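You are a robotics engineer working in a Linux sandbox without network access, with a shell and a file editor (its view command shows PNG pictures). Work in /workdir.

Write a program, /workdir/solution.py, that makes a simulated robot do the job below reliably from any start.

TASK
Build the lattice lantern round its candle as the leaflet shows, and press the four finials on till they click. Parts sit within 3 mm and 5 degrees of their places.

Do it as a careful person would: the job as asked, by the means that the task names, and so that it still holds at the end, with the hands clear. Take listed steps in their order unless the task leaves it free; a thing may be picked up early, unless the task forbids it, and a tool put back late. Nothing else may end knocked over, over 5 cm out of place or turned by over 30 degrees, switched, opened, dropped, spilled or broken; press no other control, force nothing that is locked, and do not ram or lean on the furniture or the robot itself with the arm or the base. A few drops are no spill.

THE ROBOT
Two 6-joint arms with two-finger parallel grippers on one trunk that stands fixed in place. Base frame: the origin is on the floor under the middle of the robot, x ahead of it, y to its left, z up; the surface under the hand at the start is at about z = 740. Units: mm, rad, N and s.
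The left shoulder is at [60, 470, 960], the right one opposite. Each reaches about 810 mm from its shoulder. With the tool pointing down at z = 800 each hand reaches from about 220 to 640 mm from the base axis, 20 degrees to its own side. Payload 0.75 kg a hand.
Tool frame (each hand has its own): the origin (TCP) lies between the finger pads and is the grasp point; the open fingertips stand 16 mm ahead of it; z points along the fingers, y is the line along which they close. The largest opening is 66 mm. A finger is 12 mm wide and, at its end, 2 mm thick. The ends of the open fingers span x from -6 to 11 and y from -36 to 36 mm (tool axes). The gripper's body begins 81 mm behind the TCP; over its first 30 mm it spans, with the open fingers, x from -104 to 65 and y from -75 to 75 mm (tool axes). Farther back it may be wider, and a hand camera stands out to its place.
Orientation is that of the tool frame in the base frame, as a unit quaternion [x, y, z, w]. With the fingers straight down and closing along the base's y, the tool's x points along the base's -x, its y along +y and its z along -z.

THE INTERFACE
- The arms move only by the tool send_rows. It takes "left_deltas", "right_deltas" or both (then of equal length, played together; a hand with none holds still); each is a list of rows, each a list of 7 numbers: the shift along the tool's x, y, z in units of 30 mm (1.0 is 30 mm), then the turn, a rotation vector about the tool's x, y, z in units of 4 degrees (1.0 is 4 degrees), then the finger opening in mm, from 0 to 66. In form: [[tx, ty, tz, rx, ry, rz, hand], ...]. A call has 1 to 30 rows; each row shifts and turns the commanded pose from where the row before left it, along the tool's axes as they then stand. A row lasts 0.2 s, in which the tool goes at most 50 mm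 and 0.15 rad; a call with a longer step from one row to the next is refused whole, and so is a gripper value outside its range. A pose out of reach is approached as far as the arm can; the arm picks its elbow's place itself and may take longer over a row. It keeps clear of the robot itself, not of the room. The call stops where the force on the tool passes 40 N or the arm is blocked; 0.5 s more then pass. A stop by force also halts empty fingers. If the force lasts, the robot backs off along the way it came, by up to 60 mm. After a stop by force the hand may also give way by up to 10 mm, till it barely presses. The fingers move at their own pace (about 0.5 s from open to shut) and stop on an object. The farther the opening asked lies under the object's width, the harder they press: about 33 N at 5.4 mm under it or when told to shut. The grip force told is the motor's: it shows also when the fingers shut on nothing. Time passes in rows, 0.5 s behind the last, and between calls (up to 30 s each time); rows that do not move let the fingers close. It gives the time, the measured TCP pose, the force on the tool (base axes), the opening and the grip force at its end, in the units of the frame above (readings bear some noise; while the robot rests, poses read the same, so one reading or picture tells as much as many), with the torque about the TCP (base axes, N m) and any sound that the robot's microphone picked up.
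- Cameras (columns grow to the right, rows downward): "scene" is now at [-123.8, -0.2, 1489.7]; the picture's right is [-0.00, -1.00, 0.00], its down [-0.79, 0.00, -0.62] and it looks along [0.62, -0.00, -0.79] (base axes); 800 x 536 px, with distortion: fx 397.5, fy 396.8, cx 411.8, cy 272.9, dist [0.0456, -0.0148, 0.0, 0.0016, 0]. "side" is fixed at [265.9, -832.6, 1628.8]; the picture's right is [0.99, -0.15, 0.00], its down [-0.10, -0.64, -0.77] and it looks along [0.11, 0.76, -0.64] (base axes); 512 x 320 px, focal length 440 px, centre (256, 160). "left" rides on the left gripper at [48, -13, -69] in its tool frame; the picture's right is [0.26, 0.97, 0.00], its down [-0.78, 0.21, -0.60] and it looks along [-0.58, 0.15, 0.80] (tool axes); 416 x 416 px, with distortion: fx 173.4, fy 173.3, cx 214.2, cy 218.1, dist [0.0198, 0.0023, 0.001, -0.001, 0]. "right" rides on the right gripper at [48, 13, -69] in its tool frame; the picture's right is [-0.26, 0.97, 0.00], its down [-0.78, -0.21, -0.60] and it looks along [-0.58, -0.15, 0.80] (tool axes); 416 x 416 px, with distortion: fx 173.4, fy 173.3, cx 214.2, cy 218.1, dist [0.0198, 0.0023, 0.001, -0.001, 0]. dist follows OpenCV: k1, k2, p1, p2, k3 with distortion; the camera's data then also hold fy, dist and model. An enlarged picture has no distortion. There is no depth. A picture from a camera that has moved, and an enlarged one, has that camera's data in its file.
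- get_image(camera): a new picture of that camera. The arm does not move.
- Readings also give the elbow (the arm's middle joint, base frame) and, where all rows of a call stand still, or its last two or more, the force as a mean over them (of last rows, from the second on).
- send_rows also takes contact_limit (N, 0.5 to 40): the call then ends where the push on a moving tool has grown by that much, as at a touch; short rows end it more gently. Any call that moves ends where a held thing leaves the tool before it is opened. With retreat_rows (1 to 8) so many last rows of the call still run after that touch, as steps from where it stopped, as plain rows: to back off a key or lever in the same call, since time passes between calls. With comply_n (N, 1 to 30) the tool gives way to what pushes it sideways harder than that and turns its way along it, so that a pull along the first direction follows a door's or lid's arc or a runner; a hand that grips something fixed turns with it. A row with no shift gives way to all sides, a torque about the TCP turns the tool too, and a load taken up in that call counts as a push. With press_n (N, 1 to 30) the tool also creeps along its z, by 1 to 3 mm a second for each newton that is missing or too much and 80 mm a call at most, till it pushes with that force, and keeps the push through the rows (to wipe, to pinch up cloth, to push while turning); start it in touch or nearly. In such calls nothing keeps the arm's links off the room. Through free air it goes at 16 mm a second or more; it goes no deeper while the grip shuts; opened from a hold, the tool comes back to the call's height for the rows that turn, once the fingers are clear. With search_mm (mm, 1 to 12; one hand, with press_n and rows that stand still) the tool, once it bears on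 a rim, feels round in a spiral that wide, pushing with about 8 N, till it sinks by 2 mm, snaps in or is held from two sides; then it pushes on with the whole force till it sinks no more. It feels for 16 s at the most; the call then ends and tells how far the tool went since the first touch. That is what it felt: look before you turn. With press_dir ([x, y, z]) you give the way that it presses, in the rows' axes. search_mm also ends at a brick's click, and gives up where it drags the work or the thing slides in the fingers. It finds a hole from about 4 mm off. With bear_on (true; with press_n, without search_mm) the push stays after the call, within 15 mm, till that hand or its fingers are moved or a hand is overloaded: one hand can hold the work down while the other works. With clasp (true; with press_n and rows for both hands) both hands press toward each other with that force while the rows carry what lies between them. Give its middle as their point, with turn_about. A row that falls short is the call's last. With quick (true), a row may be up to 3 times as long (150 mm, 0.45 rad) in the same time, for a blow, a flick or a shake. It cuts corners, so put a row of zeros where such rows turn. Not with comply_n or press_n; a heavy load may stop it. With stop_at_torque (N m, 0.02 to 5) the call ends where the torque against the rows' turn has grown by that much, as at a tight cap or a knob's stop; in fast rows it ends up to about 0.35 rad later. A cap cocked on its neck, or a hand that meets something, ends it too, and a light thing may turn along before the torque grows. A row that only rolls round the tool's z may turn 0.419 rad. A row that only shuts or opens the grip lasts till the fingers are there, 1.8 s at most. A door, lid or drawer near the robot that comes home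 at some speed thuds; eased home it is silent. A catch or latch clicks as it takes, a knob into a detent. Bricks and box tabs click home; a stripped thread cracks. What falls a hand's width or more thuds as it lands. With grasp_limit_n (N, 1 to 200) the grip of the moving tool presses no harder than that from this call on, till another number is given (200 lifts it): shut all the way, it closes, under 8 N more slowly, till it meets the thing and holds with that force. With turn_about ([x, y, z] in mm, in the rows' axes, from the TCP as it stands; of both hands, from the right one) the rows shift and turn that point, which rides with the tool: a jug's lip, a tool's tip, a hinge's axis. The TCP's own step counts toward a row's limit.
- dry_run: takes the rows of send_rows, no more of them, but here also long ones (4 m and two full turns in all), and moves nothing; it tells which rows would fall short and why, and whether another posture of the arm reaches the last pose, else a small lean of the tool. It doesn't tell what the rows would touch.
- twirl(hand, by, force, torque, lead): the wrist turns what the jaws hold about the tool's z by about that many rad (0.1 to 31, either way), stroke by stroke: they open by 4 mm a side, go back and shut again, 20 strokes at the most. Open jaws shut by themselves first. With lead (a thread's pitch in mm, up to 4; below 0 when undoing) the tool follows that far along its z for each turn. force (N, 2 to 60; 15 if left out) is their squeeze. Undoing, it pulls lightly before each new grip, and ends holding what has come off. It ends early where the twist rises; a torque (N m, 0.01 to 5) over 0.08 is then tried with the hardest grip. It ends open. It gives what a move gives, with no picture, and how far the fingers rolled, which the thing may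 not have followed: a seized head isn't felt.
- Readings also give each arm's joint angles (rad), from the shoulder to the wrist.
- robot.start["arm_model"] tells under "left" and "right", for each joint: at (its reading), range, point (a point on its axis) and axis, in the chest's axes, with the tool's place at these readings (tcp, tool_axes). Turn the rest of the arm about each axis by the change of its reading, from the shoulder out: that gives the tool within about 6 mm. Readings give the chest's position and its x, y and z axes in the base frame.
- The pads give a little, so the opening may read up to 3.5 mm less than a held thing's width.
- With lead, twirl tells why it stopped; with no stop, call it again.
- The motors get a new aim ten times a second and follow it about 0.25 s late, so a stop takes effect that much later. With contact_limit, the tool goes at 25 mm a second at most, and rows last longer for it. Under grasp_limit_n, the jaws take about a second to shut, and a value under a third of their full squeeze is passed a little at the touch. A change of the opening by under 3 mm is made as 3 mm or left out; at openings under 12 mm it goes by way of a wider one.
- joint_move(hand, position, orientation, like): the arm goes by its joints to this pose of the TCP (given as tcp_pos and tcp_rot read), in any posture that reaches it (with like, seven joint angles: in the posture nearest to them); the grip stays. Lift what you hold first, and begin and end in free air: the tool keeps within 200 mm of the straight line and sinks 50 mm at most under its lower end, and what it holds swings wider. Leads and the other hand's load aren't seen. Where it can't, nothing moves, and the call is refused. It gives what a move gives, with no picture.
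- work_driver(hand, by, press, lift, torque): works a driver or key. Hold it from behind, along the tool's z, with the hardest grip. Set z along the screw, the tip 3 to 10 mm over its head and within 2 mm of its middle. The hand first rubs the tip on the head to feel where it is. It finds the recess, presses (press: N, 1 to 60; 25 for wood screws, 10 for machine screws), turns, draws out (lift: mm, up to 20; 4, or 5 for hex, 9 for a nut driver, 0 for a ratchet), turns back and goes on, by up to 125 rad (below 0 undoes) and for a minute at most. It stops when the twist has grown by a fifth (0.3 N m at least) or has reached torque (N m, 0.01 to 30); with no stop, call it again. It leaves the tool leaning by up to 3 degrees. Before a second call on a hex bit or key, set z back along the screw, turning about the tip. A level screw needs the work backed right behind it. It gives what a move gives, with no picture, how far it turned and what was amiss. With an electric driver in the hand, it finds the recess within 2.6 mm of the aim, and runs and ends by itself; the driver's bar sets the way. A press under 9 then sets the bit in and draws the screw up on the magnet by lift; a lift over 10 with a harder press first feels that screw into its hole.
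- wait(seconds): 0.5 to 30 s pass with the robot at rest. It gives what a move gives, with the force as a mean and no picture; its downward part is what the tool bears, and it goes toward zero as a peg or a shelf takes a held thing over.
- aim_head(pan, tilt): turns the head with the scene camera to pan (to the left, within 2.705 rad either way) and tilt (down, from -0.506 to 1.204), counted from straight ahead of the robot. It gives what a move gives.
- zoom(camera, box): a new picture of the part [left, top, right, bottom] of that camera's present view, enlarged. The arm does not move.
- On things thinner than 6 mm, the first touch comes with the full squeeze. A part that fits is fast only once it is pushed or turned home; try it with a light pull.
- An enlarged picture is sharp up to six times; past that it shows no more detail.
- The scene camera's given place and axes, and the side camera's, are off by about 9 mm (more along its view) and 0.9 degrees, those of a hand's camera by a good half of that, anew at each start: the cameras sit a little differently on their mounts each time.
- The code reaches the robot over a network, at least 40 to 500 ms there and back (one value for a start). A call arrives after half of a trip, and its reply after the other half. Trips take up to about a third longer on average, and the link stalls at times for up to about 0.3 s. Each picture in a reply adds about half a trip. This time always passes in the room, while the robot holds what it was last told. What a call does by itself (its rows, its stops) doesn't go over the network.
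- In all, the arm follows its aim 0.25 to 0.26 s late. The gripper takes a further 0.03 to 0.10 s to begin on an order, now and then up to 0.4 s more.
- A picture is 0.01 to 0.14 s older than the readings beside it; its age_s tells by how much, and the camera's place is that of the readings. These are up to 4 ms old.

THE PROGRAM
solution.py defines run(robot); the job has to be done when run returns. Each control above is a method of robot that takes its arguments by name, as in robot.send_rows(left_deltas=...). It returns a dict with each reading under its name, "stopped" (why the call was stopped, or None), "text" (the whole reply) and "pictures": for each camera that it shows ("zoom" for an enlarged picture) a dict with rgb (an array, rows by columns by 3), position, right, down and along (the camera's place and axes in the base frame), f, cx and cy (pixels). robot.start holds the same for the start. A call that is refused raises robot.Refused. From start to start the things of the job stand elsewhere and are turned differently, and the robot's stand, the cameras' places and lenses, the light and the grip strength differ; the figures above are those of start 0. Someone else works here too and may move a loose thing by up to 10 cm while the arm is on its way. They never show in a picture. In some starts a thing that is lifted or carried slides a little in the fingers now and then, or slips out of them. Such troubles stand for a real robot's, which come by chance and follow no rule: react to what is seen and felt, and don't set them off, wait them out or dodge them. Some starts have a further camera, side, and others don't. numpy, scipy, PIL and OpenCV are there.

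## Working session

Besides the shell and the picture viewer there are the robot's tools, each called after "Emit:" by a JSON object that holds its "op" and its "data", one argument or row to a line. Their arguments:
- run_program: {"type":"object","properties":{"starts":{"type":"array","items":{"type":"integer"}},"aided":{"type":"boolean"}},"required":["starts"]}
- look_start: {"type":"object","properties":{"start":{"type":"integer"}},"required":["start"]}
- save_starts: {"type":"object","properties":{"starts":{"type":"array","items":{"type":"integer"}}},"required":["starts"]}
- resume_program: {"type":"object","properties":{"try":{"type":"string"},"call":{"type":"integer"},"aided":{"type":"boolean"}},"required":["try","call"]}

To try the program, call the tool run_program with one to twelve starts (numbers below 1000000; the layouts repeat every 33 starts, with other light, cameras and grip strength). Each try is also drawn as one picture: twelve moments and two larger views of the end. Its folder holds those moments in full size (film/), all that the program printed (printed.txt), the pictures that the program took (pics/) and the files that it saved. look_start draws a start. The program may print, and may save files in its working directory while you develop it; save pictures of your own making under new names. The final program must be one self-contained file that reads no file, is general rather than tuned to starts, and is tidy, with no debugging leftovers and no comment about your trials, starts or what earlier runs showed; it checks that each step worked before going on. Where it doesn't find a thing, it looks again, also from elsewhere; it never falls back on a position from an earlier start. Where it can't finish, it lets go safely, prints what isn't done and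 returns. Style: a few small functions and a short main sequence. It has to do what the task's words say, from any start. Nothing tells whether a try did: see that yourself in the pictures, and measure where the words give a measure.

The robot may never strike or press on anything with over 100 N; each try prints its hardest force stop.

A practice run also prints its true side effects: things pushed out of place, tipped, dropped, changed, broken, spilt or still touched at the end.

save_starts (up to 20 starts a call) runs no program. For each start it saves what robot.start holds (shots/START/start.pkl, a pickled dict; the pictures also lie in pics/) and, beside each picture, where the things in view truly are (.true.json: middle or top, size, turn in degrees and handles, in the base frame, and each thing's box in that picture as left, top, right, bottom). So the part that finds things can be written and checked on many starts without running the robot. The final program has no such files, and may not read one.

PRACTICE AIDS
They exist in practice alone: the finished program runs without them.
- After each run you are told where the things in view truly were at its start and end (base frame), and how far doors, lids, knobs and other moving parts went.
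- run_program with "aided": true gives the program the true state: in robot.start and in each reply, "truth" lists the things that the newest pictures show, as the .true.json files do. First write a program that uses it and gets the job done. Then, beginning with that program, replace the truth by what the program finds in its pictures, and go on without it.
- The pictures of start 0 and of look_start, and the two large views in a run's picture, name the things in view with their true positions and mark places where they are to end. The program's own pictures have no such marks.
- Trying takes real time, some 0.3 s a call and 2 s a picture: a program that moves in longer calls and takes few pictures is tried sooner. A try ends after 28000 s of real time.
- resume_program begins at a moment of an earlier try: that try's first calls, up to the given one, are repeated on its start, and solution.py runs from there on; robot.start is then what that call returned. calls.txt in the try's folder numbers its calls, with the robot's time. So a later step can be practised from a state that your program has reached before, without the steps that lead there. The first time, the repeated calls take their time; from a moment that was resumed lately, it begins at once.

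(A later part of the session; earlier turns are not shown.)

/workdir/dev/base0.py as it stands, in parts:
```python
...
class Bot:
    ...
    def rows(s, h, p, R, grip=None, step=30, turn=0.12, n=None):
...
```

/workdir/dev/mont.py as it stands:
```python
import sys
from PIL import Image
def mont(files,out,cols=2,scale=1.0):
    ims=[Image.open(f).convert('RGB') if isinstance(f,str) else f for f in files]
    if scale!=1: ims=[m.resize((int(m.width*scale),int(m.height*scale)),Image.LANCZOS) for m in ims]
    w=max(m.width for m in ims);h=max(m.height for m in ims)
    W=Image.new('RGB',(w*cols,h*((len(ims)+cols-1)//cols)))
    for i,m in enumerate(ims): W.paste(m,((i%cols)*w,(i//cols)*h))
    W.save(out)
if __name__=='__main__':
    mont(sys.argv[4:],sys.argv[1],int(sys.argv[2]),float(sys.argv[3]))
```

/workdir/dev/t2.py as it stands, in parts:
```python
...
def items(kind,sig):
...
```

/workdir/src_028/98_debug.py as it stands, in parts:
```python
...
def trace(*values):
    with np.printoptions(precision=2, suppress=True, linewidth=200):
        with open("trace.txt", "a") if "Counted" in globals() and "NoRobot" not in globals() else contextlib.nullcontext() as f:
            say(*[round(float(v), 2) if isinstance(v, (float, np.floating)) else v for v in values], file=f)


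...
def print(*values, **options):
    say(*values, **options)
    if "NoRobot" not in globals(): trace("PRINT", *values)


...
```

View /workdir/pics/a.png

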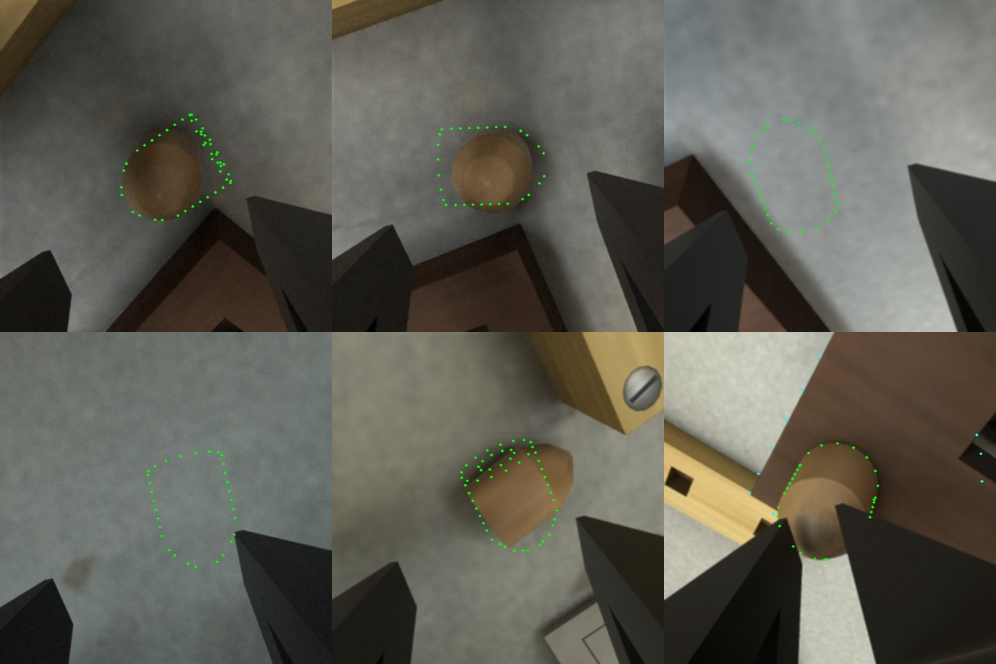

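View /workdir/runs/033_start194/film.png

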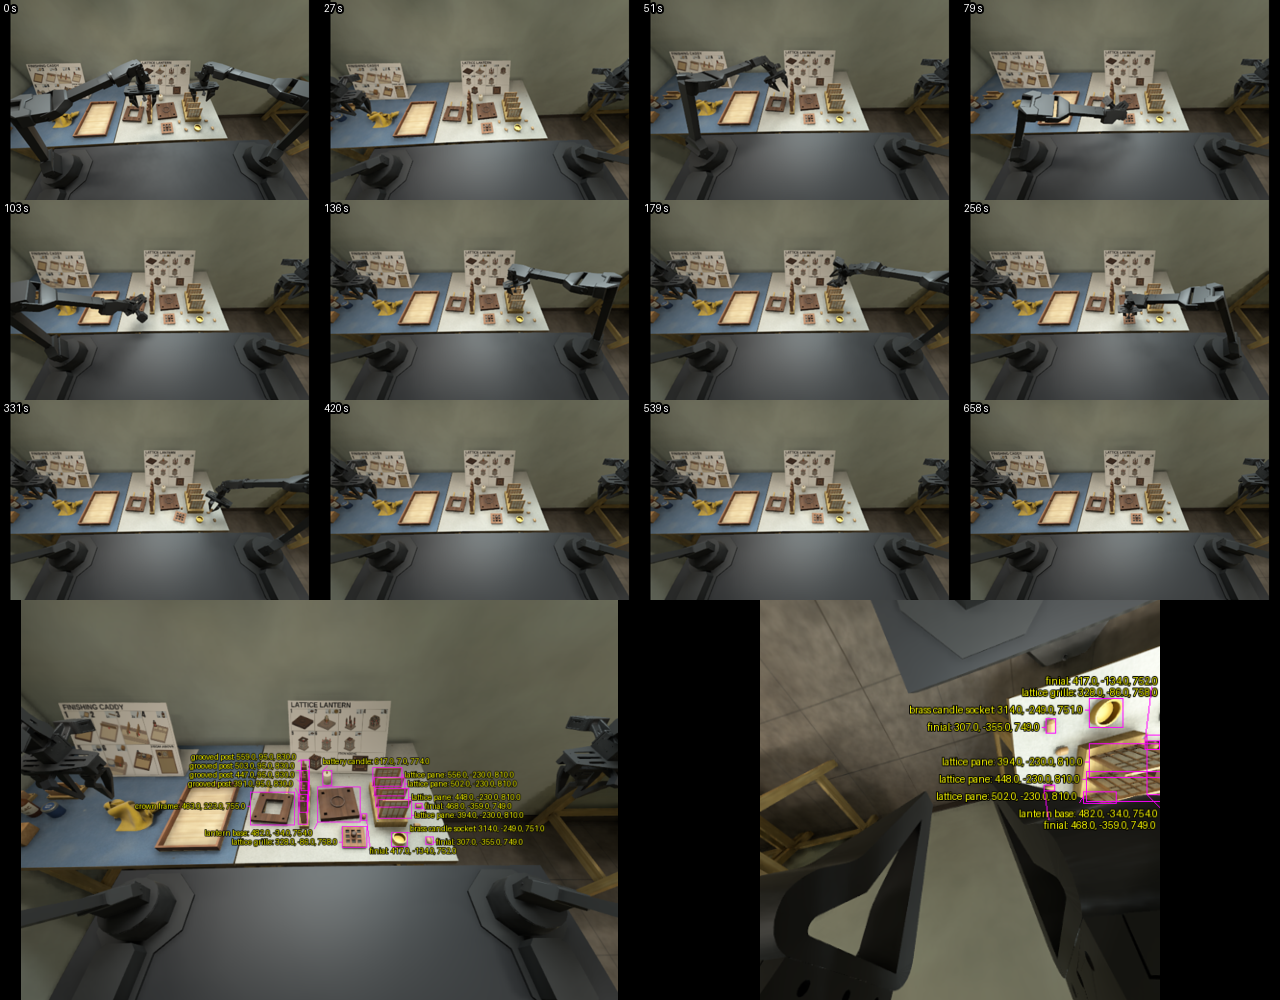

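```bash
cd /workdir/runs; grep -n "PRINT\|plan\|CHECKP" 033_start202/trace.txt | head -20; awk '/plan socket/{c++} c==1' 033_start202/trace.txt | grep -v "creep\|FORCE\|      slide\|refine\|settle" | cut -c1-160 | head -60
```

```text
52:plan finial 4.31 0 9 1.52 right 90.0
81:plan finial 4.13 0 17 1.34 right 80.0
123:CHECKPOINT 126 ['bas']
124:plan socket 2.05 0 0 2.05 left 30.0
505:PRINT Handling the socket: the socket does not go in.
511:CHECKPOINT 300 ['bas']
512:plan socket 2.35 0 0 2.35 left 30.0
888:PRINT Handling the socket: the socket does not go in.
894:CHECKPOINT 461 ['bas']
895:plan socket 2.12 0 0 2.12 left 30.0
978:CHECKPOINT 509 ['bas', 'soc']
979:CHECKPOINT 509 ['bas', 'soc']
980:plan candle 0.21 0 0 0.21 right 0.0
1030:CHECKPOINT 547 ['bas', 'soc', 'can']
1031:CHECKPOINT 547 ['bas', 'soc', 'can']
1032:plan post 5.3 0 0 1.13 right 40.0
1147:CHECKPOINT 609 ['pos', 'bas', 'soc', 'can']
1148:plan post 4.18 0 5 0.45 left 5.0
1207:CHECKPOINT 653 ['pos', 'bas', 'soc', 'can']
1208:plan post 1.73 0 0 0.9 right 40.0
plan socket 2.05 0 0 2.05 left 30.0
   arrived [-0.1   0.14 -1.06]
sight socket 0.63 [-3.46 -2.52  0.87  0.1  -0.2  -0.  ]
      [s013]
   near 44.0 [ 1.34 -0.47 -0.62]
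   near 22 [0.7  0.78 1.63]
   near 0 [-0.75  1.05 -0.28]
grasp 47.6 [-0.84  0.49 -0.94 -0.06 -0.13 -0.18] [ 1.42  5.31 24.53]
watch 80 [ -28.43 -107.06  199.2 ] [0.72 0.   2.24 0.54 0.4  2.57]
      [s014]
      [s015]
   slips [-1.7 -0.6  0.4  0.1 -0.3  0.4] [-0.6  0.5 -1.2  0.1  0.8 -0.1] [-0.1  0.2  0.6 -0.2 -0.3  0.1]
over [ 0.24 -0.15  9.97  0.18 -0.26  0.12]
down -1 [ 1.38 -3.43  6.56 -0.86 -0.59 -0.09] [-2.0, 2.4, 5.5]
      [s016]
      [s017]
   slips [-1.5 -0.6  0.5  0.1 -0.4  0.5] [-0.7  0.5 -1.1  0.   0.8 -0.1] [ 0.2  0.2  0.7 -0.2 -0.4  0.1]
over [-0.01 -0.6   9.64  0.08 -0.09  0.08]
down -1 [ 1.08 -2.49  6.17 -0.71 -0.28  0.08] [-3.5, 5.2, 6.5]
      [s018]
      [s019]
   slips [-1.7 -0.7  0.5  0.1 -0.4  0.4] [-0.7  0.6 -1.2  0.   0.6 -0.1] [-0.1  0.1  0.5 -0.2 -0.3  0. ]
over [ 0.   -0.08  7.73 -0.2  -0.05  0.14]
down -1 [ 0.31 -1.26  6.36 -0.47 -0.24 -0.19] [-2.5, 4.8, 3.3]
      [s020]
      [s021]
   slips [-1.8 -0.7  0.6  0.1 -0.4  0.4] [-0.7  0.5 -1.2  0.   0.6 -0.1] [-0.1  0.1  0.6 -0.2 -0.4  0. ]
over [ 0.16 -0.41  9.9  -0.04 -0.06 -0.15]
down -1 [ 1.63 -2.33  6.19 -0.66 -0.47 -0.11] [-2.0, 2.7, 3.5]
      [s022]
      [s023]
   slips [-1.9 -0.7  0.7  0.1 -0.4  0.4] [-0.7  0.5 -1.2  0.   0.6 -0.1] [-0.3  0.   0.7 -0.2 -0.4  0. ]
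over [-0.49 -0.13  8.95 -0.04  0.13 -0.12]
down -1 [ 0.76 -2.14  5.89 -0.41 -0.11 -0.08] [-1.5, 3.9, 4.0]
      [s024]
      [s025]
   slips [-1.9 -0.9  0.5  0.1 -0.3  0.4] [-0.7  0.6 -1.1  0.   0.5 -0.1] [-0.1 -0.3  0.8 -0.2 -0.3  0. ]
over [-0.07 -0.31  8.21  0.09  0.09  0.04]
down -1 [ 2.04 -2.62  6.36 -0.66 -0.58 -0.04] [-1.6, 1.1, 4.8]
      [s026]
      [s027]
   slips [-1.8 -1.1  0.6  0.1 -0.4  0.4] [-0.7  0.5 -1.2 -0.   0.4 -0.1] [-0.  -0.1  0.8 -0.2 -0.4  0. ]
over [-0.56  0.1   9.43  0.    0.13 -0.07]
down -1 [ 1.44 -1.78  6.22 -0.62 -0.32  0.3 ] [-3.0, 5.2, 5.1]
      [s028]
      [s029]
   slips [-2.  -1.1  0.4  0.1 -0.4  0.4] [-0.7  0.5 -1.2  0.   0.4 -0.1] [-0.3 -0.1  0.7 -0.3 -0.4  0. ]
over [-0.05 -0.48  7.62 -0.11 -0.15 -0.06]
down -1 [ 1.06 -2.55  6.04 -0.69 -0.15  0.08] [-4.2, 6.9, 5.1]
      [s030]
      [s031]
   slips [-1.8 -1.5  0.5  0.1 -0.4  0.4] [-0.6  0.5 -1.2  0.   0.4 -0.1] [ 0.  -0.2  0.8 -0.2 -0.4  0. ]
over [ 0.36  0.4   7.6   0.25  0.01 -0.07]
down -1 [ 0.72 -1.59  6.13 -0.36 -0.05 -0.05] [-2.4, 2.8, 4.7]
      [s032]
      [s033]
   slips [-1.8 -1.4  0.4  0.1 -0.4  0.4] [-0.7  0.5 -1.2  0.   0.3 -0.1] [ 0.1 -0.   0.6 -0.3 -0.4  0. ]
over [-0.84 -0.02  9.75 -0.12  0.1  -0.11]
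down -1 [ 0.94 -2.56  6.26 -0.64 -0.26 -0.1 ] [-2.2, 4.7, 4.0]
      [s034]
```

```bash
cd /workdir/runs; n=$(grep -n "PRINT Handling the pane" 033_start198/trace.txt | cut -d: -f1); head -$((n+12)) 033_start198/trace.txt | tail -150 | grep -v "creep\|FORCE\|      slide\|refine\|settle\|\[s" | cut -c1-160
```

```text
   slips [-2.1 -0.2 -1.1  0.3  0.2  0.2] [-0.2  0.  -0.1  0.1  2.5 -0.1] [-1.9 -0.7 -1.   0.4  0.  -0.1]
over [  0.49   0.26 133.17   0.15  -0.15  -0.23]
down 123 [ -0.71  -0.88 119.89  -0.07   0.11  -0.08] [1.4, 3.5, 0.8]
   slips [-1.8  0.4 -1.   0.2  0.1  0.3] [-0.2 -0.   0.2  0.   2.5 -0.1] [-1.6 -0.4 -1.1  0.4 -0.  -0. ]
entered [ -0.27  -0.19 119.48  -0.08   0.04  -0.13]
down 98 [-0.15 -0.33 99.83  0.13 -0.08 -0.19] [1.1, 1.5, 0.6]
down 74 [-0.83 -0.16 75.75  0.14  0.06  0.04] [-0.5, -1.2, 1.1]
down 49 [-0.73 -0.66 47.16 -0.03  0.08  0.14] [0.6, 2.1, 0.6]
down 25 [ 1.87  2.01 31.78  0.85 -0.31 -0.4 ] [1.2, -0.4, 4.8]
   slips [-2.  -0.  -1.   0.4  0.2  0.3] [-0.3 -0.   0.2  0.1  2.6 -0.1] [-1.8 -0.4 -1.1  0.4 -0.  -0.1]
over [ -0.22  -0.15 132.27  -0.04  -0.03   0.08]
down 123 [ -0.97  -0.43 123.04  -0.05   0.12   0.13] [1.2, 1.7, 0.8]
   slips [-2.1 -0.  -1.1  0.3  0.1  0.5] [-0.1  0.   0.1 -0.   2.6 -0. ] [-1.7 -0.6 -1.3  0.5  0.1 -0. ]
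entered [ -0.95  -0.24 122.7   -0.04   0.05   0.03]
down 98 [-0.43  0.17 99.4  -0.05  0.14 -0.13] [0.1, 0.8, 0.9]
down 74 [-0.53 -0.44 75.38  0.19 -0.   -0.25] [-0.2, 1.1, 1.3]
down 49 [ 0.83 -0.95 50.88  0.1  -0.27 -0.18] [0.0, 0.2, 0.3]
down 25 [ 1.88  1.92 32.47  0.79 -0.35 -0.55] [-1.2, -1.3, 5.9]
   slips [-2.3 -0.2 -1.   0.4  0.2  0.3] [-0.2 -0.   0.1  0.   2.8 -0. ] [-2.1 -0.5 -1.1  0.4  0.1 -0. ]
over [  0.85  -0.73 132.87  -0.04  -0.21  -0.18]
down 123 [  1.6    0.98 130.58   0.61  -0.51  -0.21] [2.8, 5.0, 5.5]
   slips [-2.2 -0.4 -0.9  0.3  0.1  0.3] [-0.2 -0.   0.2  0.1  3.  -0.2] [-1.8 -0.9 -0.7  0.4  0.  -0. ]
over [  0.06   0.22 134.32   0.08  -0.08   0.21]
down 123 [  0.86  -0.38 124.59   0.05  -0.18   0.05] [0.9, 1.7, 1.1]
   slips [-2.2 -0.  -0.8  0.4  0.1  0.4] [-0.2 -0.   0.2  0.1  3.1 -0.1] [-1.6 -0.3 -1.   0.4  0.  -0.1]
entered [  0.7    0.41 124.48   0.18  -0.19  -0.07]
down 98 [  0.95  -0.06 100.24   0.01  -0.11  -0.22] [-0.9, -0.5, 0.4]
down 74 [-0.12 -0.75 74.85 -0.06  0.11 -0.25] [0.3, -0.5, 1.1]
down 49 [ 0.03 -0.45 49.78 -0.03 -0.04 -0.27] [0.6, -0.2, 1.5]
down 25 [ 2.03  1.49 30.19  0.61  0.01 -0.62] [-1.2, -2.0, 4.1]
down 0 [ 7.41  3.06 14.59  1.47 -0.85 -0.9 ] [2.3, -1.5, 9.1]
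TROUBLE the pane does not go right home 3.8
PRINT Handling the pane: the pane does not go right home.
refit True post 0.63 [ 0.11  0.32 -0.28 -0.01 -0.03  0.05]
refit True pane 0.59 [-0.07  0.28 -0.09 -0.04 -0.15  0.04]
refit True pane 0.65 [-0.32 -0.13 -0.41 -0.06 -0.35 -0.05]
refit True pane 0.66 [ 0.08  0.28  0.01  0.05 -0.19 -0.15]
built pos:0.4/0.55 pos:0.5/0.60 pos:0.5/0.64 pos:0.7/0.69 pan:0.7/0.59 pan:0.4/0.68 pan:0.8/0.63 pan:0.3/0.74 bas:0.4/0.93 soc:0.0/0.00 can:0.2/0.79
CHECKPOINT 853 ['pos', 'pos', 'pos', 'pos', 'pan', 'pan', 'pan', 'pan', 'bas', 'soc', 'can']
CHECKPOINT 853 ['pos', 'pos', 'pos', 'pos', 'pan', 'pan', 'pan', 'pan', 'bas', 'soc', 'can']
plan crown 0.02 0 0 0.02 left 10.0
```

```bash
cd /workdir; R=runs/033_start202; python dev/mont.py pics/a.png 4 0.95 $R/s013_sight.jpg $R/s014_look.jpg $R/s015_look.jpg $R/s016_look.jpg $R/s017_look.jpg $R/s030_look.jpg $R/s031_look.jpg; awk '/plan socket/{c++} c==1' $R/trace.txt | grep "refine\|      slide" | head -16 | cut -c1-150;  awk '/plan socket/{c++} c>=2' $R/trace.txt | grep "^plan\|^down\|^over\|slips\|watch \|grasp" | sed -n '1,12p;52,75p' | cut -c1-150; n=$(grep -n "PRINT Handling the pane" runs/033_start198/trace.txt | cut -d: -f1); head -$n runs/033_start198/trace.txt | grep "plan\|grasp" | tail -2;  head -$n runs/033_start198/trace.txt | grep "\[s" | tail -2
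```

```text
   refine watcher seat 0.8 [-1.69 -0.77 -0.2   0.17 -0.04  0.32]
   refine watcher part 0.64 [ 0.6   1.84 -0.17  0.03  1.15 -0.02]
   refine holder  seat 0.68 [ 1.28 -0.28  0.48  0.12 -0.32  0.17]
   refine holder  part 0.47 [ 0.08  0.58  0.24 -0.07 -0.16  0.03]
      slide -0.0 [0.6  0.55] [ 0.3  0.3 -0.5] [ 0.5  0.3 -0.1]
      slide 5.0 [0.6  0.51] [ 0.4  0.6 -0.9] [ 1.  -0.7 -0.6]
      slide 10.0 [0.13 0.3 ] [-2.   3.6 -9.2] [ 2.3 -2.7 -2.6]
      slide 15.0 [0.23 0.21] [ -0.2  -0.5 -19.7] [ -0.2   1.  -19.1]
      slide 20.0 [0.24 0.2 ] [ -0.1   0.2 -20.9] [  0.7   0.4 -19.8]
      slide 25.0 [0.23 0.2 ] [  0.2   0.3 -23.1] [  0.6  -0.  -21.8]
   refine watcher seat 0.78 [-0.21 -0.01 -0.01 -0.02 -0.05  0.03]
   refine watcher part 0.64 [-0.04 -0.14  0.29 -0.06  0.15  0.04]
   refine holder  seat 0.8 [ 0.23 -0.1   0.08  0.19 -0.2   0.01]
   refine holder  part 0.48 [ 0.28  0.14  0.04 -0.05 -0.32  0.02]
      slide -0.0 [0.61 0.59] [ 0.5  0.5 -0.1] [ 0.7  0.5 -0.1]
      slide 5.0 [0.62 0.6 ] [ 0.6  0.8 -0.7] [ 0.7  0.4 -0.1]
plan socket 2.35 0 0 2.35 left 30.0
grasp 46.9 [-0.27  0.58 -0.66 -0.18 -0.17 -0.02] [ 0.    5.5  24.53]
watch 80 [ 17.44 -82.57 214.14] [0.56 0.23 1.85 0.5  0.88 1.64]
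   slips [-1.1 -0.1  0.2  0.1 -0.3  0.3] [-0.   0.6 -1.1 -0.   1.3 -0. ] [-0.   0.8 -0.  -0.  -0.2 -0.1]
over [-0.16 -0.09  7.75 -0.05 -0.02  0.  ]
down -1 [ 1.43 -2.23  5.3  -0.58 -0.37 -0.13] [-3.0, 6.4, 2.8]
   slips [-0.9  0.9  0.6  0.1 -0.3  0.5] [ 0.3  0.3 -2.   0.1  0.6 -0.1] [-0.4  0.6  0.5  0.  -0.3 -0.1]
over [-0.49 -0.08  8.73 -0.07  0.04 -0.13]
down -1 [ 1.41 -1.9   5.47 -0.28 -0.24  0.18] [-3.4, 6.7, 3.1]
   slips [-0.8  0.6  0.4  0.1 -0.3  0.5] [ 1.3  0.6 -1.4  0.1 -1.  -0. ] [-0.   0.6  0.1 -0.  -0.2 -0.1]
over [-0.04 -0.43  9.11 -0.08  0.07  0.03]
down -1 [ 1.56 -1.36  4.74 -0.42 -0.48  0.07] [-1.4, 1.8, 3.9]
   slips [0. 0. 0. 0. 0. 0.] [ 1.9  0.4 -1.6  0.  -5.5  0. ] [0. 0. 0. 0. 0. 0.]
plan socket 2.12 0 0 2.12 left 30.0
grasp 46.5 [-0.1   0.14 -0.16 -0.02  0.12  0.11] [ 0.    5.5  24.53]
watch 80 [ 47.88 -80.56 187.41] [0.49 0.46 1.61 0.61 1.08 1.17]
   slips [-1.6 -2.3  0.6  0.2 -0.2  0.5] [-0.2  0.6 -0.6 -0.2  0.5  0.1] [-2.1 -1.1  0.1  0.1 -0.2  0. ]
over [-0.36  0.4   7.02  0.31 -0.01  0.24]
down -1 [ 0.91 -0.83  3.69 -0.46 -0.15 -0.14] [-4.6, 5.9, 3.1]
   slips [-1.9 -2.   0.7  0.2 -0.3  0.5] [ 0.2  0.5 -0.5 -0.   0.8 -0. ] [-2.4 -0.6  0.1  0.  -0.2  0. ]
   slips [-1.5 -2.2  0.8  0.2 -0.3  0.5] [ 0.9  0.3  0.1  0.   0.9 -0. ] [-2.1 -0.7 -0.   0.  -0.3  0. ]
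over [ 0.26 -0.18  7.61 -0.01  0.03 -0.26]
down -1 [ 0.21 -0.29  2.6  -0.21 -0.2  -0.32] [-3.3, 3.9, 4.0]
   slips [-1.5 -2.   0.6  0.2 -0.3  0.5] [ 0.9  0.4  0.  -0.   2.3 -0. ] [-1.9 -0.7 -0.2  0.1 -0.2 -0. ]
plan candle 0.21 0 0 0.21 right 0.0
grasp 35.3 [ 0.   -0.69 -0.96  0.08  0.02  0.11] [ 0. -0. 41.]
watch 80 [-117.29   14.35  194.27] [ 1.44  0.76  1.15 -0.77  1.14 -1.61]
   slips [ 0.2  0.5  1.1 -0.1  0.2  0.3] [-0.7 -0.  -0.4  0.1 -0.2  0. ] [-1.9  0.1  1.2 -0.5 -0.1  0.1]
over [ 0.15 -0.09 21.73 -0.02  0.08 -0.02]
down 12 [ 0.13  0.35 12.26 -0.03  0.08 -0.18] [0.3, 1.1, 0.7]
down 0 [ 0.05  0.21  0.88 -0.09  0.13 -0.12] [-0.5, 0.4, 7.0]
   slips [ 0.5  0.4  0.9 -0.1  0.3  0.3] [-0.7 -0.  -0.4  0.  -0.   0. ] [-1.9 -0.1  1.2 -0.2 -0.1  0.1]
plan post 5.3 0 0 1.13 right 40.0
grasp 19.2 [-0.16  0.69  1.   -0.2  -0.13  0.04] [  7.07  -0.   110.43]
watch 80 [-25.45 118.62 167.36] [ 1.25  0.54  1.64 -0.31  0.3  -1.71]
   slips [ 1.1 -0.6  0.3 -0.   0.   0.6] [ 0.1 -0.1  0.1 -0.2 -0.6 -0.3] [ 1.8  2.6 -0.4 -0.2  0.6  0.2]
plan pane 1.09 0 0 1.09 right 28.0
grasp 3.8 [ 0.66 -0.34 -0.3   0.23  0.16  0.04] [  5.16  -0.   117.71]
      [s145]
      [s146]
```

View /workdir/pics/a.png

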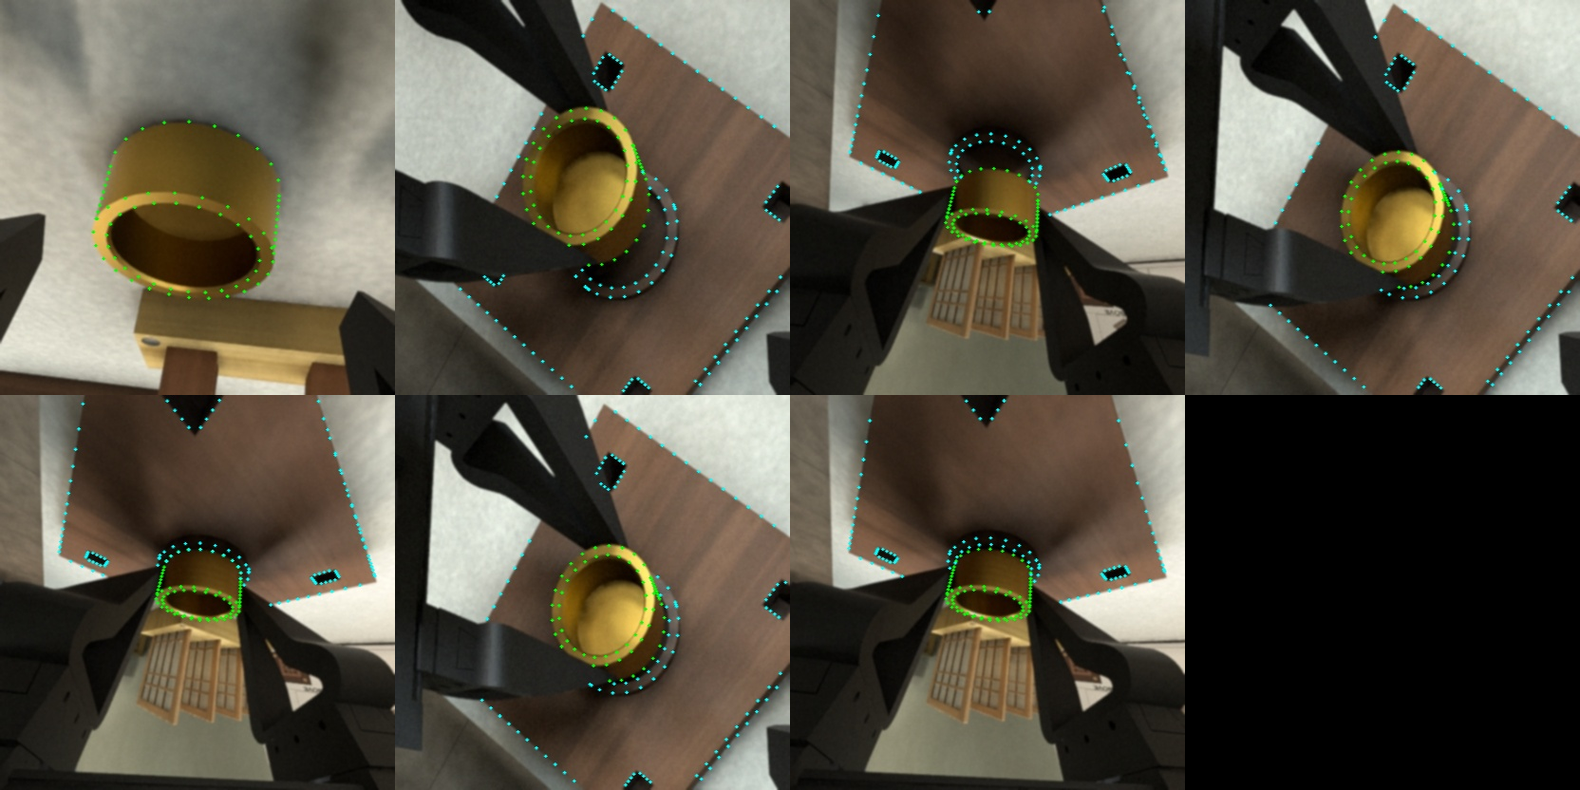

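```bash
cd /workdir; python - <<'E'
from PIL import Image
R='runs/033_start202/'
ims=[Image.open(R+f).crop(b).resize((760,760),Image.BICUBIC) for f,b in (('s030_look.jpg',(130,130,330,330)),('s031_look.jpg',(110,110,310,310)))]
print(Image.open(R+'s030_look.jpg').size)
o=Image.new('RGB',(1520,760))
for k,i in enumerate(ims): o.paste(i,(760*k,0))
o.save('pics/a.png')
E
cat src/30_vision.py | sed -n 1,139p
```

```text
(416, 416)


# ---------------------------------------------------------------- matching shapes to pictures

def in_sight(eye, points, placed):
    """Which of the points none of the placed things, a list of (shape, pose), hides from the eye."""
    clear = np.ones(len(points), bool)
    for shape, where in placed:
        if clear.any():
            back = inv(where)
            clear[clear] = ~shape.hides(apply(back, eye), apply(back, points[clear]))
    return clear


def edges_in_sight(eye, shape, where, cover, wanted=None):
    points, tangents = shape.outline(apply(inv(where), eye))
    points, tangents = apply(where, points), tangents @ where[:3, :3].T
    keep = wanted(points) if wanted else np.ones(len(points), bool)
    keep[keep] = in_sight(eye, points[keep], [(shape, where), *cover])
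    return points[keep], tangents[keep]


class View:
    """An enlarged picture, and the pose of the camera that took it."""

    def __init__(self, picture):
        self.image = cv2.GaussianBlur(np.float32(picture["rgb"]), (0, 0), 0.8)
        self.focal, self.centre = picture["f"], np.array([picture["cx"], picture["cy"]], float)
        axes = np.array([picture["right"], picture["down"], picture["along"]]).T
        self.pose = pose(picture["position"], Rotation.from_matrix(axes).as_matrix())

    def project(self, points):
        local = apply(inv(self.pose), points)
        return local[..., :2] / np.maximum(local[..., 2:], 1) * self.focal + self.centre

    def frames(self, points):
        pixels = self.project(points)
        inside = ((pixels > 4) & (pixels < np.array(self.image.shape[1::-1]) - 5)).all(1)
        return inside & (apply(inv(self.pose), points)[:, 2] > 8)

    def edges(self, shape, where, cover):
        """The edge points of a shape that show in the picture, and their directions."""
        return edges_in_sight(self.pose[:3, 3], shape, where, cover, self.frames)

    def across(self, points, tangents, reach):
        """Contrast along the normal of each edge point, and how its pixel moves that way per mm."""
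        pixels = self.project(points)
        along = self.project(points + 0.01 * tangents) - pixels
        along /= np.linalg.norm(along, axis=1, keepdims=True) + 1e-12
        normal = along[:, ::-1] * [1, -1]
        rate = np.stack([((self.project(points + 0.01 * e) - pixels) * normal).sum(1) * 100
                         for e in np.eye(3)], 1)
        line = pixels[:, None] + np.arange(-reach - 1, reach + 2)[:, None] * normal[:, None]
        colour = np.mean([cv2.remap(self.image, np.float32(line + k * along[:, None]), None, cv2.INTER_LINEAR,
                                    borderMode=cv2.BORDER_REPLICATE) for k in (-2, 0, 2)], 0)
        change = np.linalg.norm(colour[:, 2:] - colour[:, :-2], axis=2) / 2
        return change / (cv2.blur(colour.mean(2), (9, 1))[:, 1:-1] + 40), rate


def coarse_step(contrast, rates, sigma):
    """The twist within about two sigma that lays most edge points on edges, by annealed sampling."""
    rng = np.random.default_rng(0)
    reach, contrast = contrast.shape[1] // 2, contrast / (contrast + 0.12)
    tried = np.vstack([np.zeros(6), rng.normal(size=(3000, 6)) * sigma])
    blur = 0.24 * np.median(np.linalg.norm(rates * sigma, axis=1))
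    while True:
        width = max(blur, 0.7)
        ridge = (cv2.GaussianBlur(contrast, (0, 1), width, sigmaY=0.01)
                 - 0.7 * cv2.GaussianBlur(contrast, (0, 1), 3 * width, sigmaY=0.01))
        columns = np.clip(np.rint(tried @ rates.T).astype(int) + reach, 0, 2 * reach)
        score = ridge[np.arange(len(ridge)), columns].mean(1) * (1 - 0.015 * ((tried / sigma) ** 2).sum(1))
        best = tried[np.argsort(-score)[:60]]
        if blur <= 0.7:
            return best[0]
        scatter = inv(rates.T @ rates * 4 / len(rates) / width ** 2 + np.diag(4 / sigma ** 2))
        tried = np.vstack([best, np.repeat(best, 14, 0) + rng.normal(size=(840, 6)) @ np.linalg.cholesky(scatter).T])
        blur *= 0.62


def nearest_edges(contrast, width):
    """For each edge point: the offset of the likeliest edge in pixels, and a weight for it."""
    reach, inner = contrast.shape[1] // 2, contrast[:, 1:-1]
    merit = ((inner >= contrast[:, :-2]) & (inner > contrast[:, 2:])) * inner / (inner + 0.12)
    merit = merit * np.exp(-0.5 * (np.arange(1 - reach, reach) / (width + 1)) ** 2)
    column = merit.argmax(1) + 1
    a, b, c = (contrast[np.arange(len(contrast)), column + k] for k in (-1, 0, 1))
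    offset = column - reach + np.clip(0.5 * (a - c) / np.minimum(a - 2 * b + c, -1e-9), -0.5, 0.5)
    return offset, (merit.max(1) > 0) * b ** 2 / (b ** 2 + 0.04 ** 2) / (1 + (offset / width) ** 2) ** 2


def match(views, body, pivot, sigma, cover=()):
    """Moves a rigid body, a list of (shape, pose), onto the edges in the views.

    Sigma is its uncertainty about the pivot. Returns the move, the share of its edges that were
    found, and the information that the views give about a twist of the moved pivot."""
    def measure(twist, reach):
        frame = pivot @ from_twist(twist)
        placed = [(shape, frame @ inv(pivot) @ where) for shape, where in body]
        contrasts, rates = [np.zeros((0, 2 * reach + 1), np.float32)], [np.zeros((0, 6))]
        for view, (i, part) in itertools.product(views, enumerate(placed)):
            points, tangents = view.edges(*part, [*placed[:i], *placed[i + 1:], *cover])
            if len(points):
                contrast, rate = view.across(points, tangents, reach)
                rate = rate @ pivot[:3, :3]
                contrasts.append(contrast)
                rates.append(np.c_[rate, np.cross((points - frame[:3, 3]) @ pivot[:3, :3], rate)])
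        return np.vstack(contrasts), np.vstack(rates)

    twist, reach = np.zeros(6), 2
    for stage, size in enumerate((0, 1, 1 / 3, 3, 2, 1.5, 1.2, 1.2)):
        contrast, rates = measure(twist, reach)
        if len(rates) < 8:
            return np.eye(4), 0.0, np.zeros((6, 6))
        if stage == 0:
            expected = len(rates)
            reach = int(np.clip(2.5 * np.percentile(np.linalg.norm(rates * sigma, axis=1), 90), 7, 90))
        elif stage < 3:
            twist = twist + coarse_step(contrast, rates, sigma * size)
            reach = max(reach // 3, 7) if stage == 1 else 7
        else:
            offset, weight = nearest_edges(contrast, size)
            information = rates.T @ (rates * weight[:, None]) / 4
            twist = twist + np.linalg.solve(information + np.diag(sigma ** -2),
                                            rates.T @ (weight * offset) / 4 - twist / sigma ** 2)
    return pivot @ from_twist(twist) @ inv(pivot), weight.sum() / max(len(weight), expected), information


def evidence(fit):
    """Rates one of several guesses at a pose: by how many edges were found, and how few were not."""
    return fit[1] * fit[2][:3, :3].trace()


SLIGHT = spread(1.2, 1.2, 1.2, 0.5, 1, 0.5)


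def refine(view, body, pivot, sigma, cover):
    """Matches a body to a view: by a small move, unless one of up to about two sigma fits clearly better."""
    near, far = (match([view], body, pivot, doubt, cover) for doubt in (np.minimum(sigma, SLIGHT), sigma + SLIGHT / 3))
    return far if far[1] > near[1] + 0.04 else near
```

View /workdir/pics/a.png

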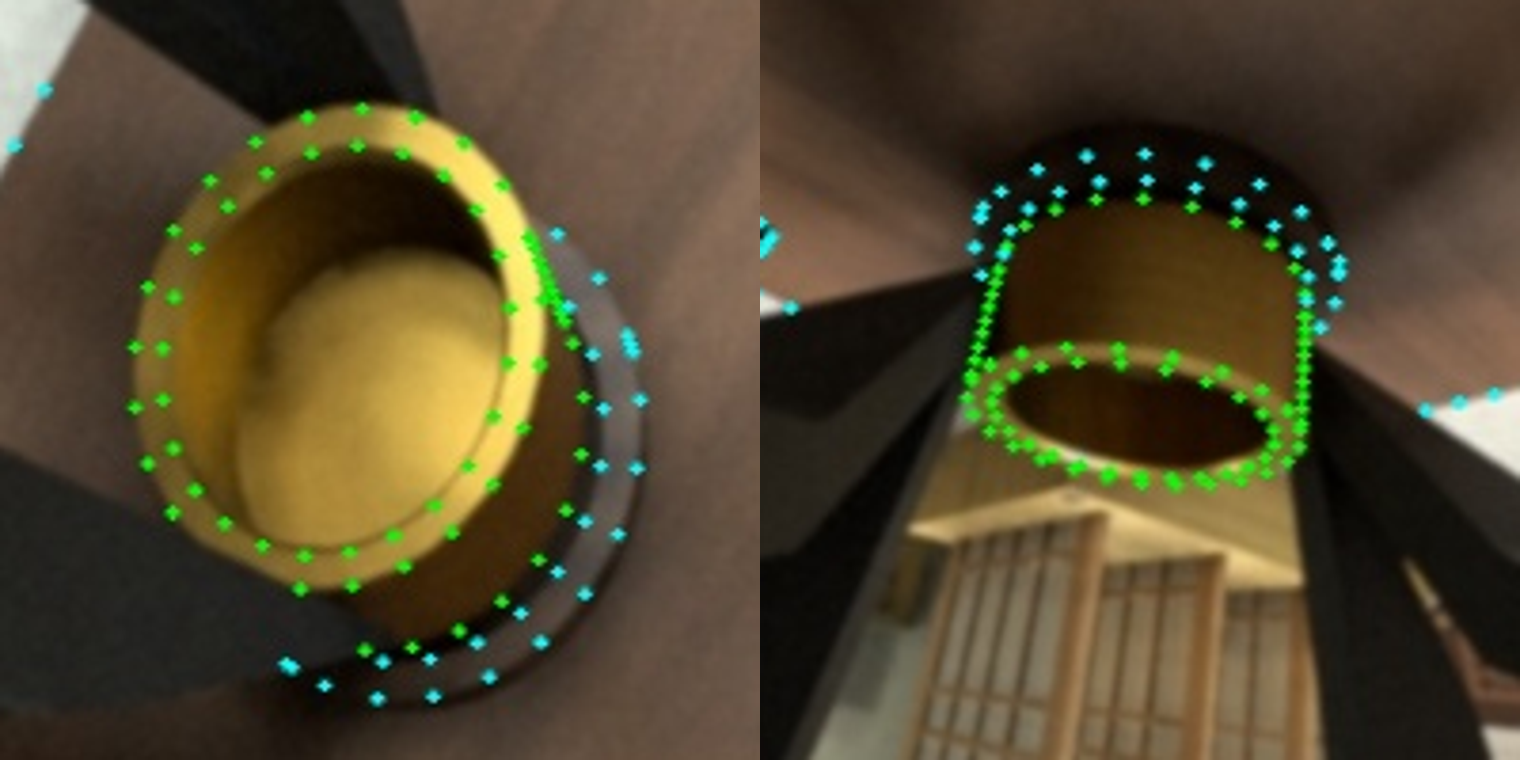

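```bash
cd /workdir/runs; python - <<'E'
import glob,re,collections
import numpy as np
D={'socket':6,'candle':19,'post':15,'pane':130,'crown':25,'grille':6,'finial':11}
st=collections.defaultdict(list);rows=collections.defaultdict(list)
def vec(s): return np.array(re.findall(r'-?\d+\.?\d*',s[s.index('['):s.index(']')]),float)
for f in sorted(glob.glob('03[23]_*/trace.txt')):
    cur=None;n=0
    for l in list(open(f))+['plan end']:
        if l.startswith('plan'):
            if cur and n: st[cur].append(n)
            if cur=='socket' and n: rows[cur].append((f[4:12],side,tilt,n,log))
            w=l.split();cur=w[1];n=0;log=[]
            if len(w)>3: side,tilt=w[-2:]
        if l.startswith('over'): n+=1;o=vec(l)
        if l.startswith('down -1') : log.append(np.r_[o[:2],vec(l)[:3]])
for k,v in st.items(): print(k,len(v),'mean',np.mean(v).round(2),sorted(collections.Counter(v).items()))
for r in rows['socket']: print(*r[:4],' '.join(str(x.round(1)) for x in r[4][:3]))
E
```

```text
socket 25 mean 2.88 [(1, 11), (2, 9), (3, 2), (5, 1), (16, 2)]
candle 25 mean 1.24 [(1, 22), (2, 1), (3, 1), (4, 1)]
post 101 mean 1.79 [(1, 65), (2, 17), (3, 8), (4, 4), (5, 5), (7, 1), (10, 1)]
pane 92 mean 1.93 [(1, 56), (2, 21), (3, 5), (4, 3), (5, 1), (6, 3), (7, 1), (8, 1), (15, 1)]
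crown 22 mean 1.0 [(1, 22)]
finial 88 mean 1.14 [(1, 81), (2, 4), (3, 2), (5, 1)]
grille 21 mean 1.1 [(1, 19), (2, 2)]
start165 left 0.0 2 [ 0.2  0.6 -0.7  0.4  5.2] [-0.5 -0.5 -0.1  0.3  0.8]
start167 right 0.0 2 [-0.2 -0.5  0.9  0.9  4.7] [ 0.3 -0.6  0.8 -0.1  0.7]
start168 right 0.0 1 [ 0.4 -0.1  1.1 -0.1  0.2]
start170 right 20.0 2 [-0.1  0.8  1.7  1.5  5.3] [0.2 0.5 0.7 0.7 3.8]
start171 left 10.0 2 [ 0.2 -0.4  0.8 -1.1  5.6] [-0.3  0.2 -0.2  0.3  0.4]
start173 left 10.0 1 [ 0.3 -0.  -0.4  1.   1.5]
start174 left 30.0 1 [ 0.4  0.5 -0.4 -0.7  1.5]
start176 left 10.0 1 [ 0.3 -0.1  0.3 -0.6  0.2]
start177 left 0.0 1 [ 1.  -0.6 -0.4  2.4  0.4]
start179 right 0.0 2 [-0.1 -0.   1.6  1.8  6.2] [-0.1 -0.5  0.7  0.3  0.6]
start180 right 0.0 1 [ 0.   0.3 -0.1  0.1  1. ]
start182 right 0.0 2 [0.3 0.2 0.9 0.8 5.3] [-0.3 -0.3  0.6  0.6  1.8]
start183 right 0.0 2 [-0.5  0.3 -0.   1.   5.2] [ 0.2  0.5 -0.8 -0.6  1.8]
start185 left 0.0 1 [ 0.5 -0.6  0.4 -0.3  0.3]
start186 right 0.0 1 [ 0.1  0.1 -0.1 -0.1  0.3]
start188 right 0.0 3 [ 0.  -0.5  0.4  0.8  4.8] [ 0.1 -0.1  1.2  1.4  4.9] [-0.4  0.   0.2  0.9  0.6]
start189 left 0.0 1 [ 0.4 -0.4  1.3 -1.2  3.2]
start191 right 0.0 1 [0.5 0.4 0.6 0.2 1.1]
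start193 right 0.0 2 [0.2 0.4 0.8 0.3 3. ] [-0.1  0.1 -0.3 -0.9  0.9]
start197 left 10.0 3 [ 0.3 -0.5  0.7 -1.5  5.7] [ 0.1 -0.5  0.3 -2.2  6.2] [-0.3  0.1 -0.6  1.3  2.4]
start198 left 0.0 5 [-0.4  0.4  0.6 -1.3  6.3] [ 0.2  0.1  1.7 -2.   6.2] [-0.5  0.5  0.3 -0.4  5.4]
start199 left 10.0 1 [ 0.3 -0.4 -0.2  0.3  1.5]
start202 left 30.0 16 [ 0.2 -0.2  1.4 -3.4  6.6] [-0.  -0.6  1.1 -2.5  6.2] [ 0.  -0.1  0.3 -1.3  6.4]
start202 left 30.0 16 [-0.2 -0.1  1.4 -2.2  5.3] [-0.5 -0.1  1.4 -1.9  5.5] [-0.  -0.4  1.6 -1.4  4.7]
start202 left 30.0 2 [-0.4  0.4  0.9 -0.8  3.7] [ 0.3 -0.2  0.2 -0.3  2.6]
```

```bash
cd /workdir/runs; python - <<'E'
import glob,re,collections
import numpy as np
D={'socket':6,'candle':19,'post':15,'pane':130,'crown':25,'grille':6,'finial':11}
R=collections.defaultdict(list)
def vec(s): return np.array(re.findall(r'-?\d+\.?\d*',s[s.index('['):s.index(']')]),float)
for f in sorted(glob.glob('03[23]_*/trace.txt')):
    cur=None;o=None
    for l in open(f):
        if l.startswith('plan'):
            w=l.split();cur=w[1];side=w[-2];n=0
            r=np.array([.55,-.83 if side=='left' else .83]);t=np.array([.83,.55 if side=='left' else -.55])
        if l.startswith('over'): o=vec(l);n+=1
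        if l.startswith('down') and o is not None:
            d=vec(l);dep=int(l.split()[1])+7
            if n<=4: R[cur].append([o[:2]@r,o[:2]@t,d[:2]@r,d[:2]@t,d[2]<dep-1.8])
            o=None
for k in ('socket','post','pane','finial','candle'):
    a=np.array(R[k]);ok=a[:,4]>0
    print(k,len(a),'ok',ok.mean().round(2),'over ok',a[ok,:2].mean(0).round(2),'over fail',a[~ok,:2].mean(0).round(2),'down ok',a[ok,2:4].mean(0).round(2),a[ok,2:4].std(0).round(2),'down fail',a[~ok,2:4].mean(0).round(2),a[~ok,2:4].std(0).round(2))
    for c,name in ((0,'rad'),(1,'tan')):
        print('   ',name,[(lo,int(((a[:,c]>=lo)&(a[:,c]<lo+.3)).sum()),ok[(a[:,c]>=lo)&(a[:,c]<lo+.3)].mean().round(2)) for lo in (-.9,-.6,-.3,0,.3,.6) if ((a[:,c]>=lo)&(a[:,c]<lo+.3)).any()])
E
```

```text
socket 47 ok 0.51 over ok [0.16 0.05] over fail [ 0.05 -0.07] down ok [0.1  0.19] [0.89 0.38] down fail [ 1.77 -0.06] [0.92 0.4 ]
    rad [(-0.9, 1, np.float64(0.0)), (-0.6, 10, np.float64(0.5)), (-0.3, 8, np.float64(0.38)), (0, 13, np.float64(0.62)), (0.3, 11, np.float64(0.45)), (0.6, 3, np.float64(0.67))]
    tan [(-0.9, 1, np.float64(1.0)), (-0.6, 6, np.float64(0.17)), (-0.3, 19, np.float64(0.47)), (0, 16, np.float64(0.56)), (0.3, 4, np.float64(0.75)), (0.6, 1, np.float64(1.0))]
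post 167 ok 0.56 over ok [-0.05  0.02] over fail [0.09 0.12] down ok [ 0.41 -0.04] [0.96 0.55] down fail [ 3.65 -0.18] [1.56 1.26]
    rad [(-0.9, 9, np.float64(0.89)), (-0.6, 22, np.float64(0.59)), (-0.3, 48, np.float64(0.6)), (0, 39, np.float64(0.44)), (0.3, 25, np.float64(0.48)), (0.6, 11, np.float64(0.55))]
    tan [(-0.9, 4, np.float64(0.75)), (-0.6, 15, np.float64(0.67)), (-0.3, 44, np.float64(0.64)), (0, 51, np.float64(0.47)), (0.3, 35, np.float64(0.54)), (0.6, 5, np.float64(0.2))]
pane 153 ok 0.63 over ok [-0.06  0.03] over fail [-0.02  0.08] down ok [0.48 0.02] [0.98 0.66] down fail [ 3.59 -0.  ] [1.05 1.04]
    rad [(-0.9, 15, np.float64(0.53)), (-0.6, 23, np.float64(0.57)), (-0.3, 36, np.float64(0.75)), (0, 30, np.float64(0.67)), (0.3, 34, np.float64(0.59)), (0.6, 8, np.float64(0.75))]
    tan [(-0.9, 4, np.float64(0.75)), (-0.6, 22, np.float64(0.59)), (-0.3, 49, np.float64(0.59)), (0, 40, np.float64(0.78)), (0.3, 31, np.float64(0.55)), (0.6, 5, np.float64(0.8))]
finial 99 ok 0.9 over ok [0.08 0.04] over fail [0.32 0.53] down ok [0.2  0.05] [0.58 0.55] down fail [3.06 0.76] [0.76 0.79]
    rad [(-0.6, 12, np.float64(0.92)), (-0.3, 29, np.float64(0.86)), (0, 28, np.float64(0.96)), (0.3, 23, np.float64(1.0)), (0.6, 4, np.float64(0.5))]
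    tan [(-0.9, 4, np.float64(1.0)), (-0.6, 13, np.float64(1.0)), (-0.3, 25, np.float64(0.84)), (0, 29, np.float64(0.93)), (0.3, 21, np.float64(0.95)), (0.6, 4, np.float64(1.0))]
candle 31 ok 0.9 over ok [ 0.09 -0.01] over fail [-0.01 -0.28] down ok [0.35 0.05] [0.92 0.4 ] down fail [ 1.97 -0.27] [0.13 0.11]
    rad [(-0.6, 2, np.float64(1.0)), (-0.3, 13, np.float64(0.85)), (0, 9, np.float64(0.89)), (0.3, 4, np.float64(1.0)), (0.6, 2, np.float64(1.0))]
    tan [(-0.9, 1, np.float64(1.0)), (-0.6, 5, np.float64(0.8)), (-0.3, 11, np.float64(0.82)), (0, 8, np.float64(1.0)), (0.3, 6, np.float64(1.0))]
```

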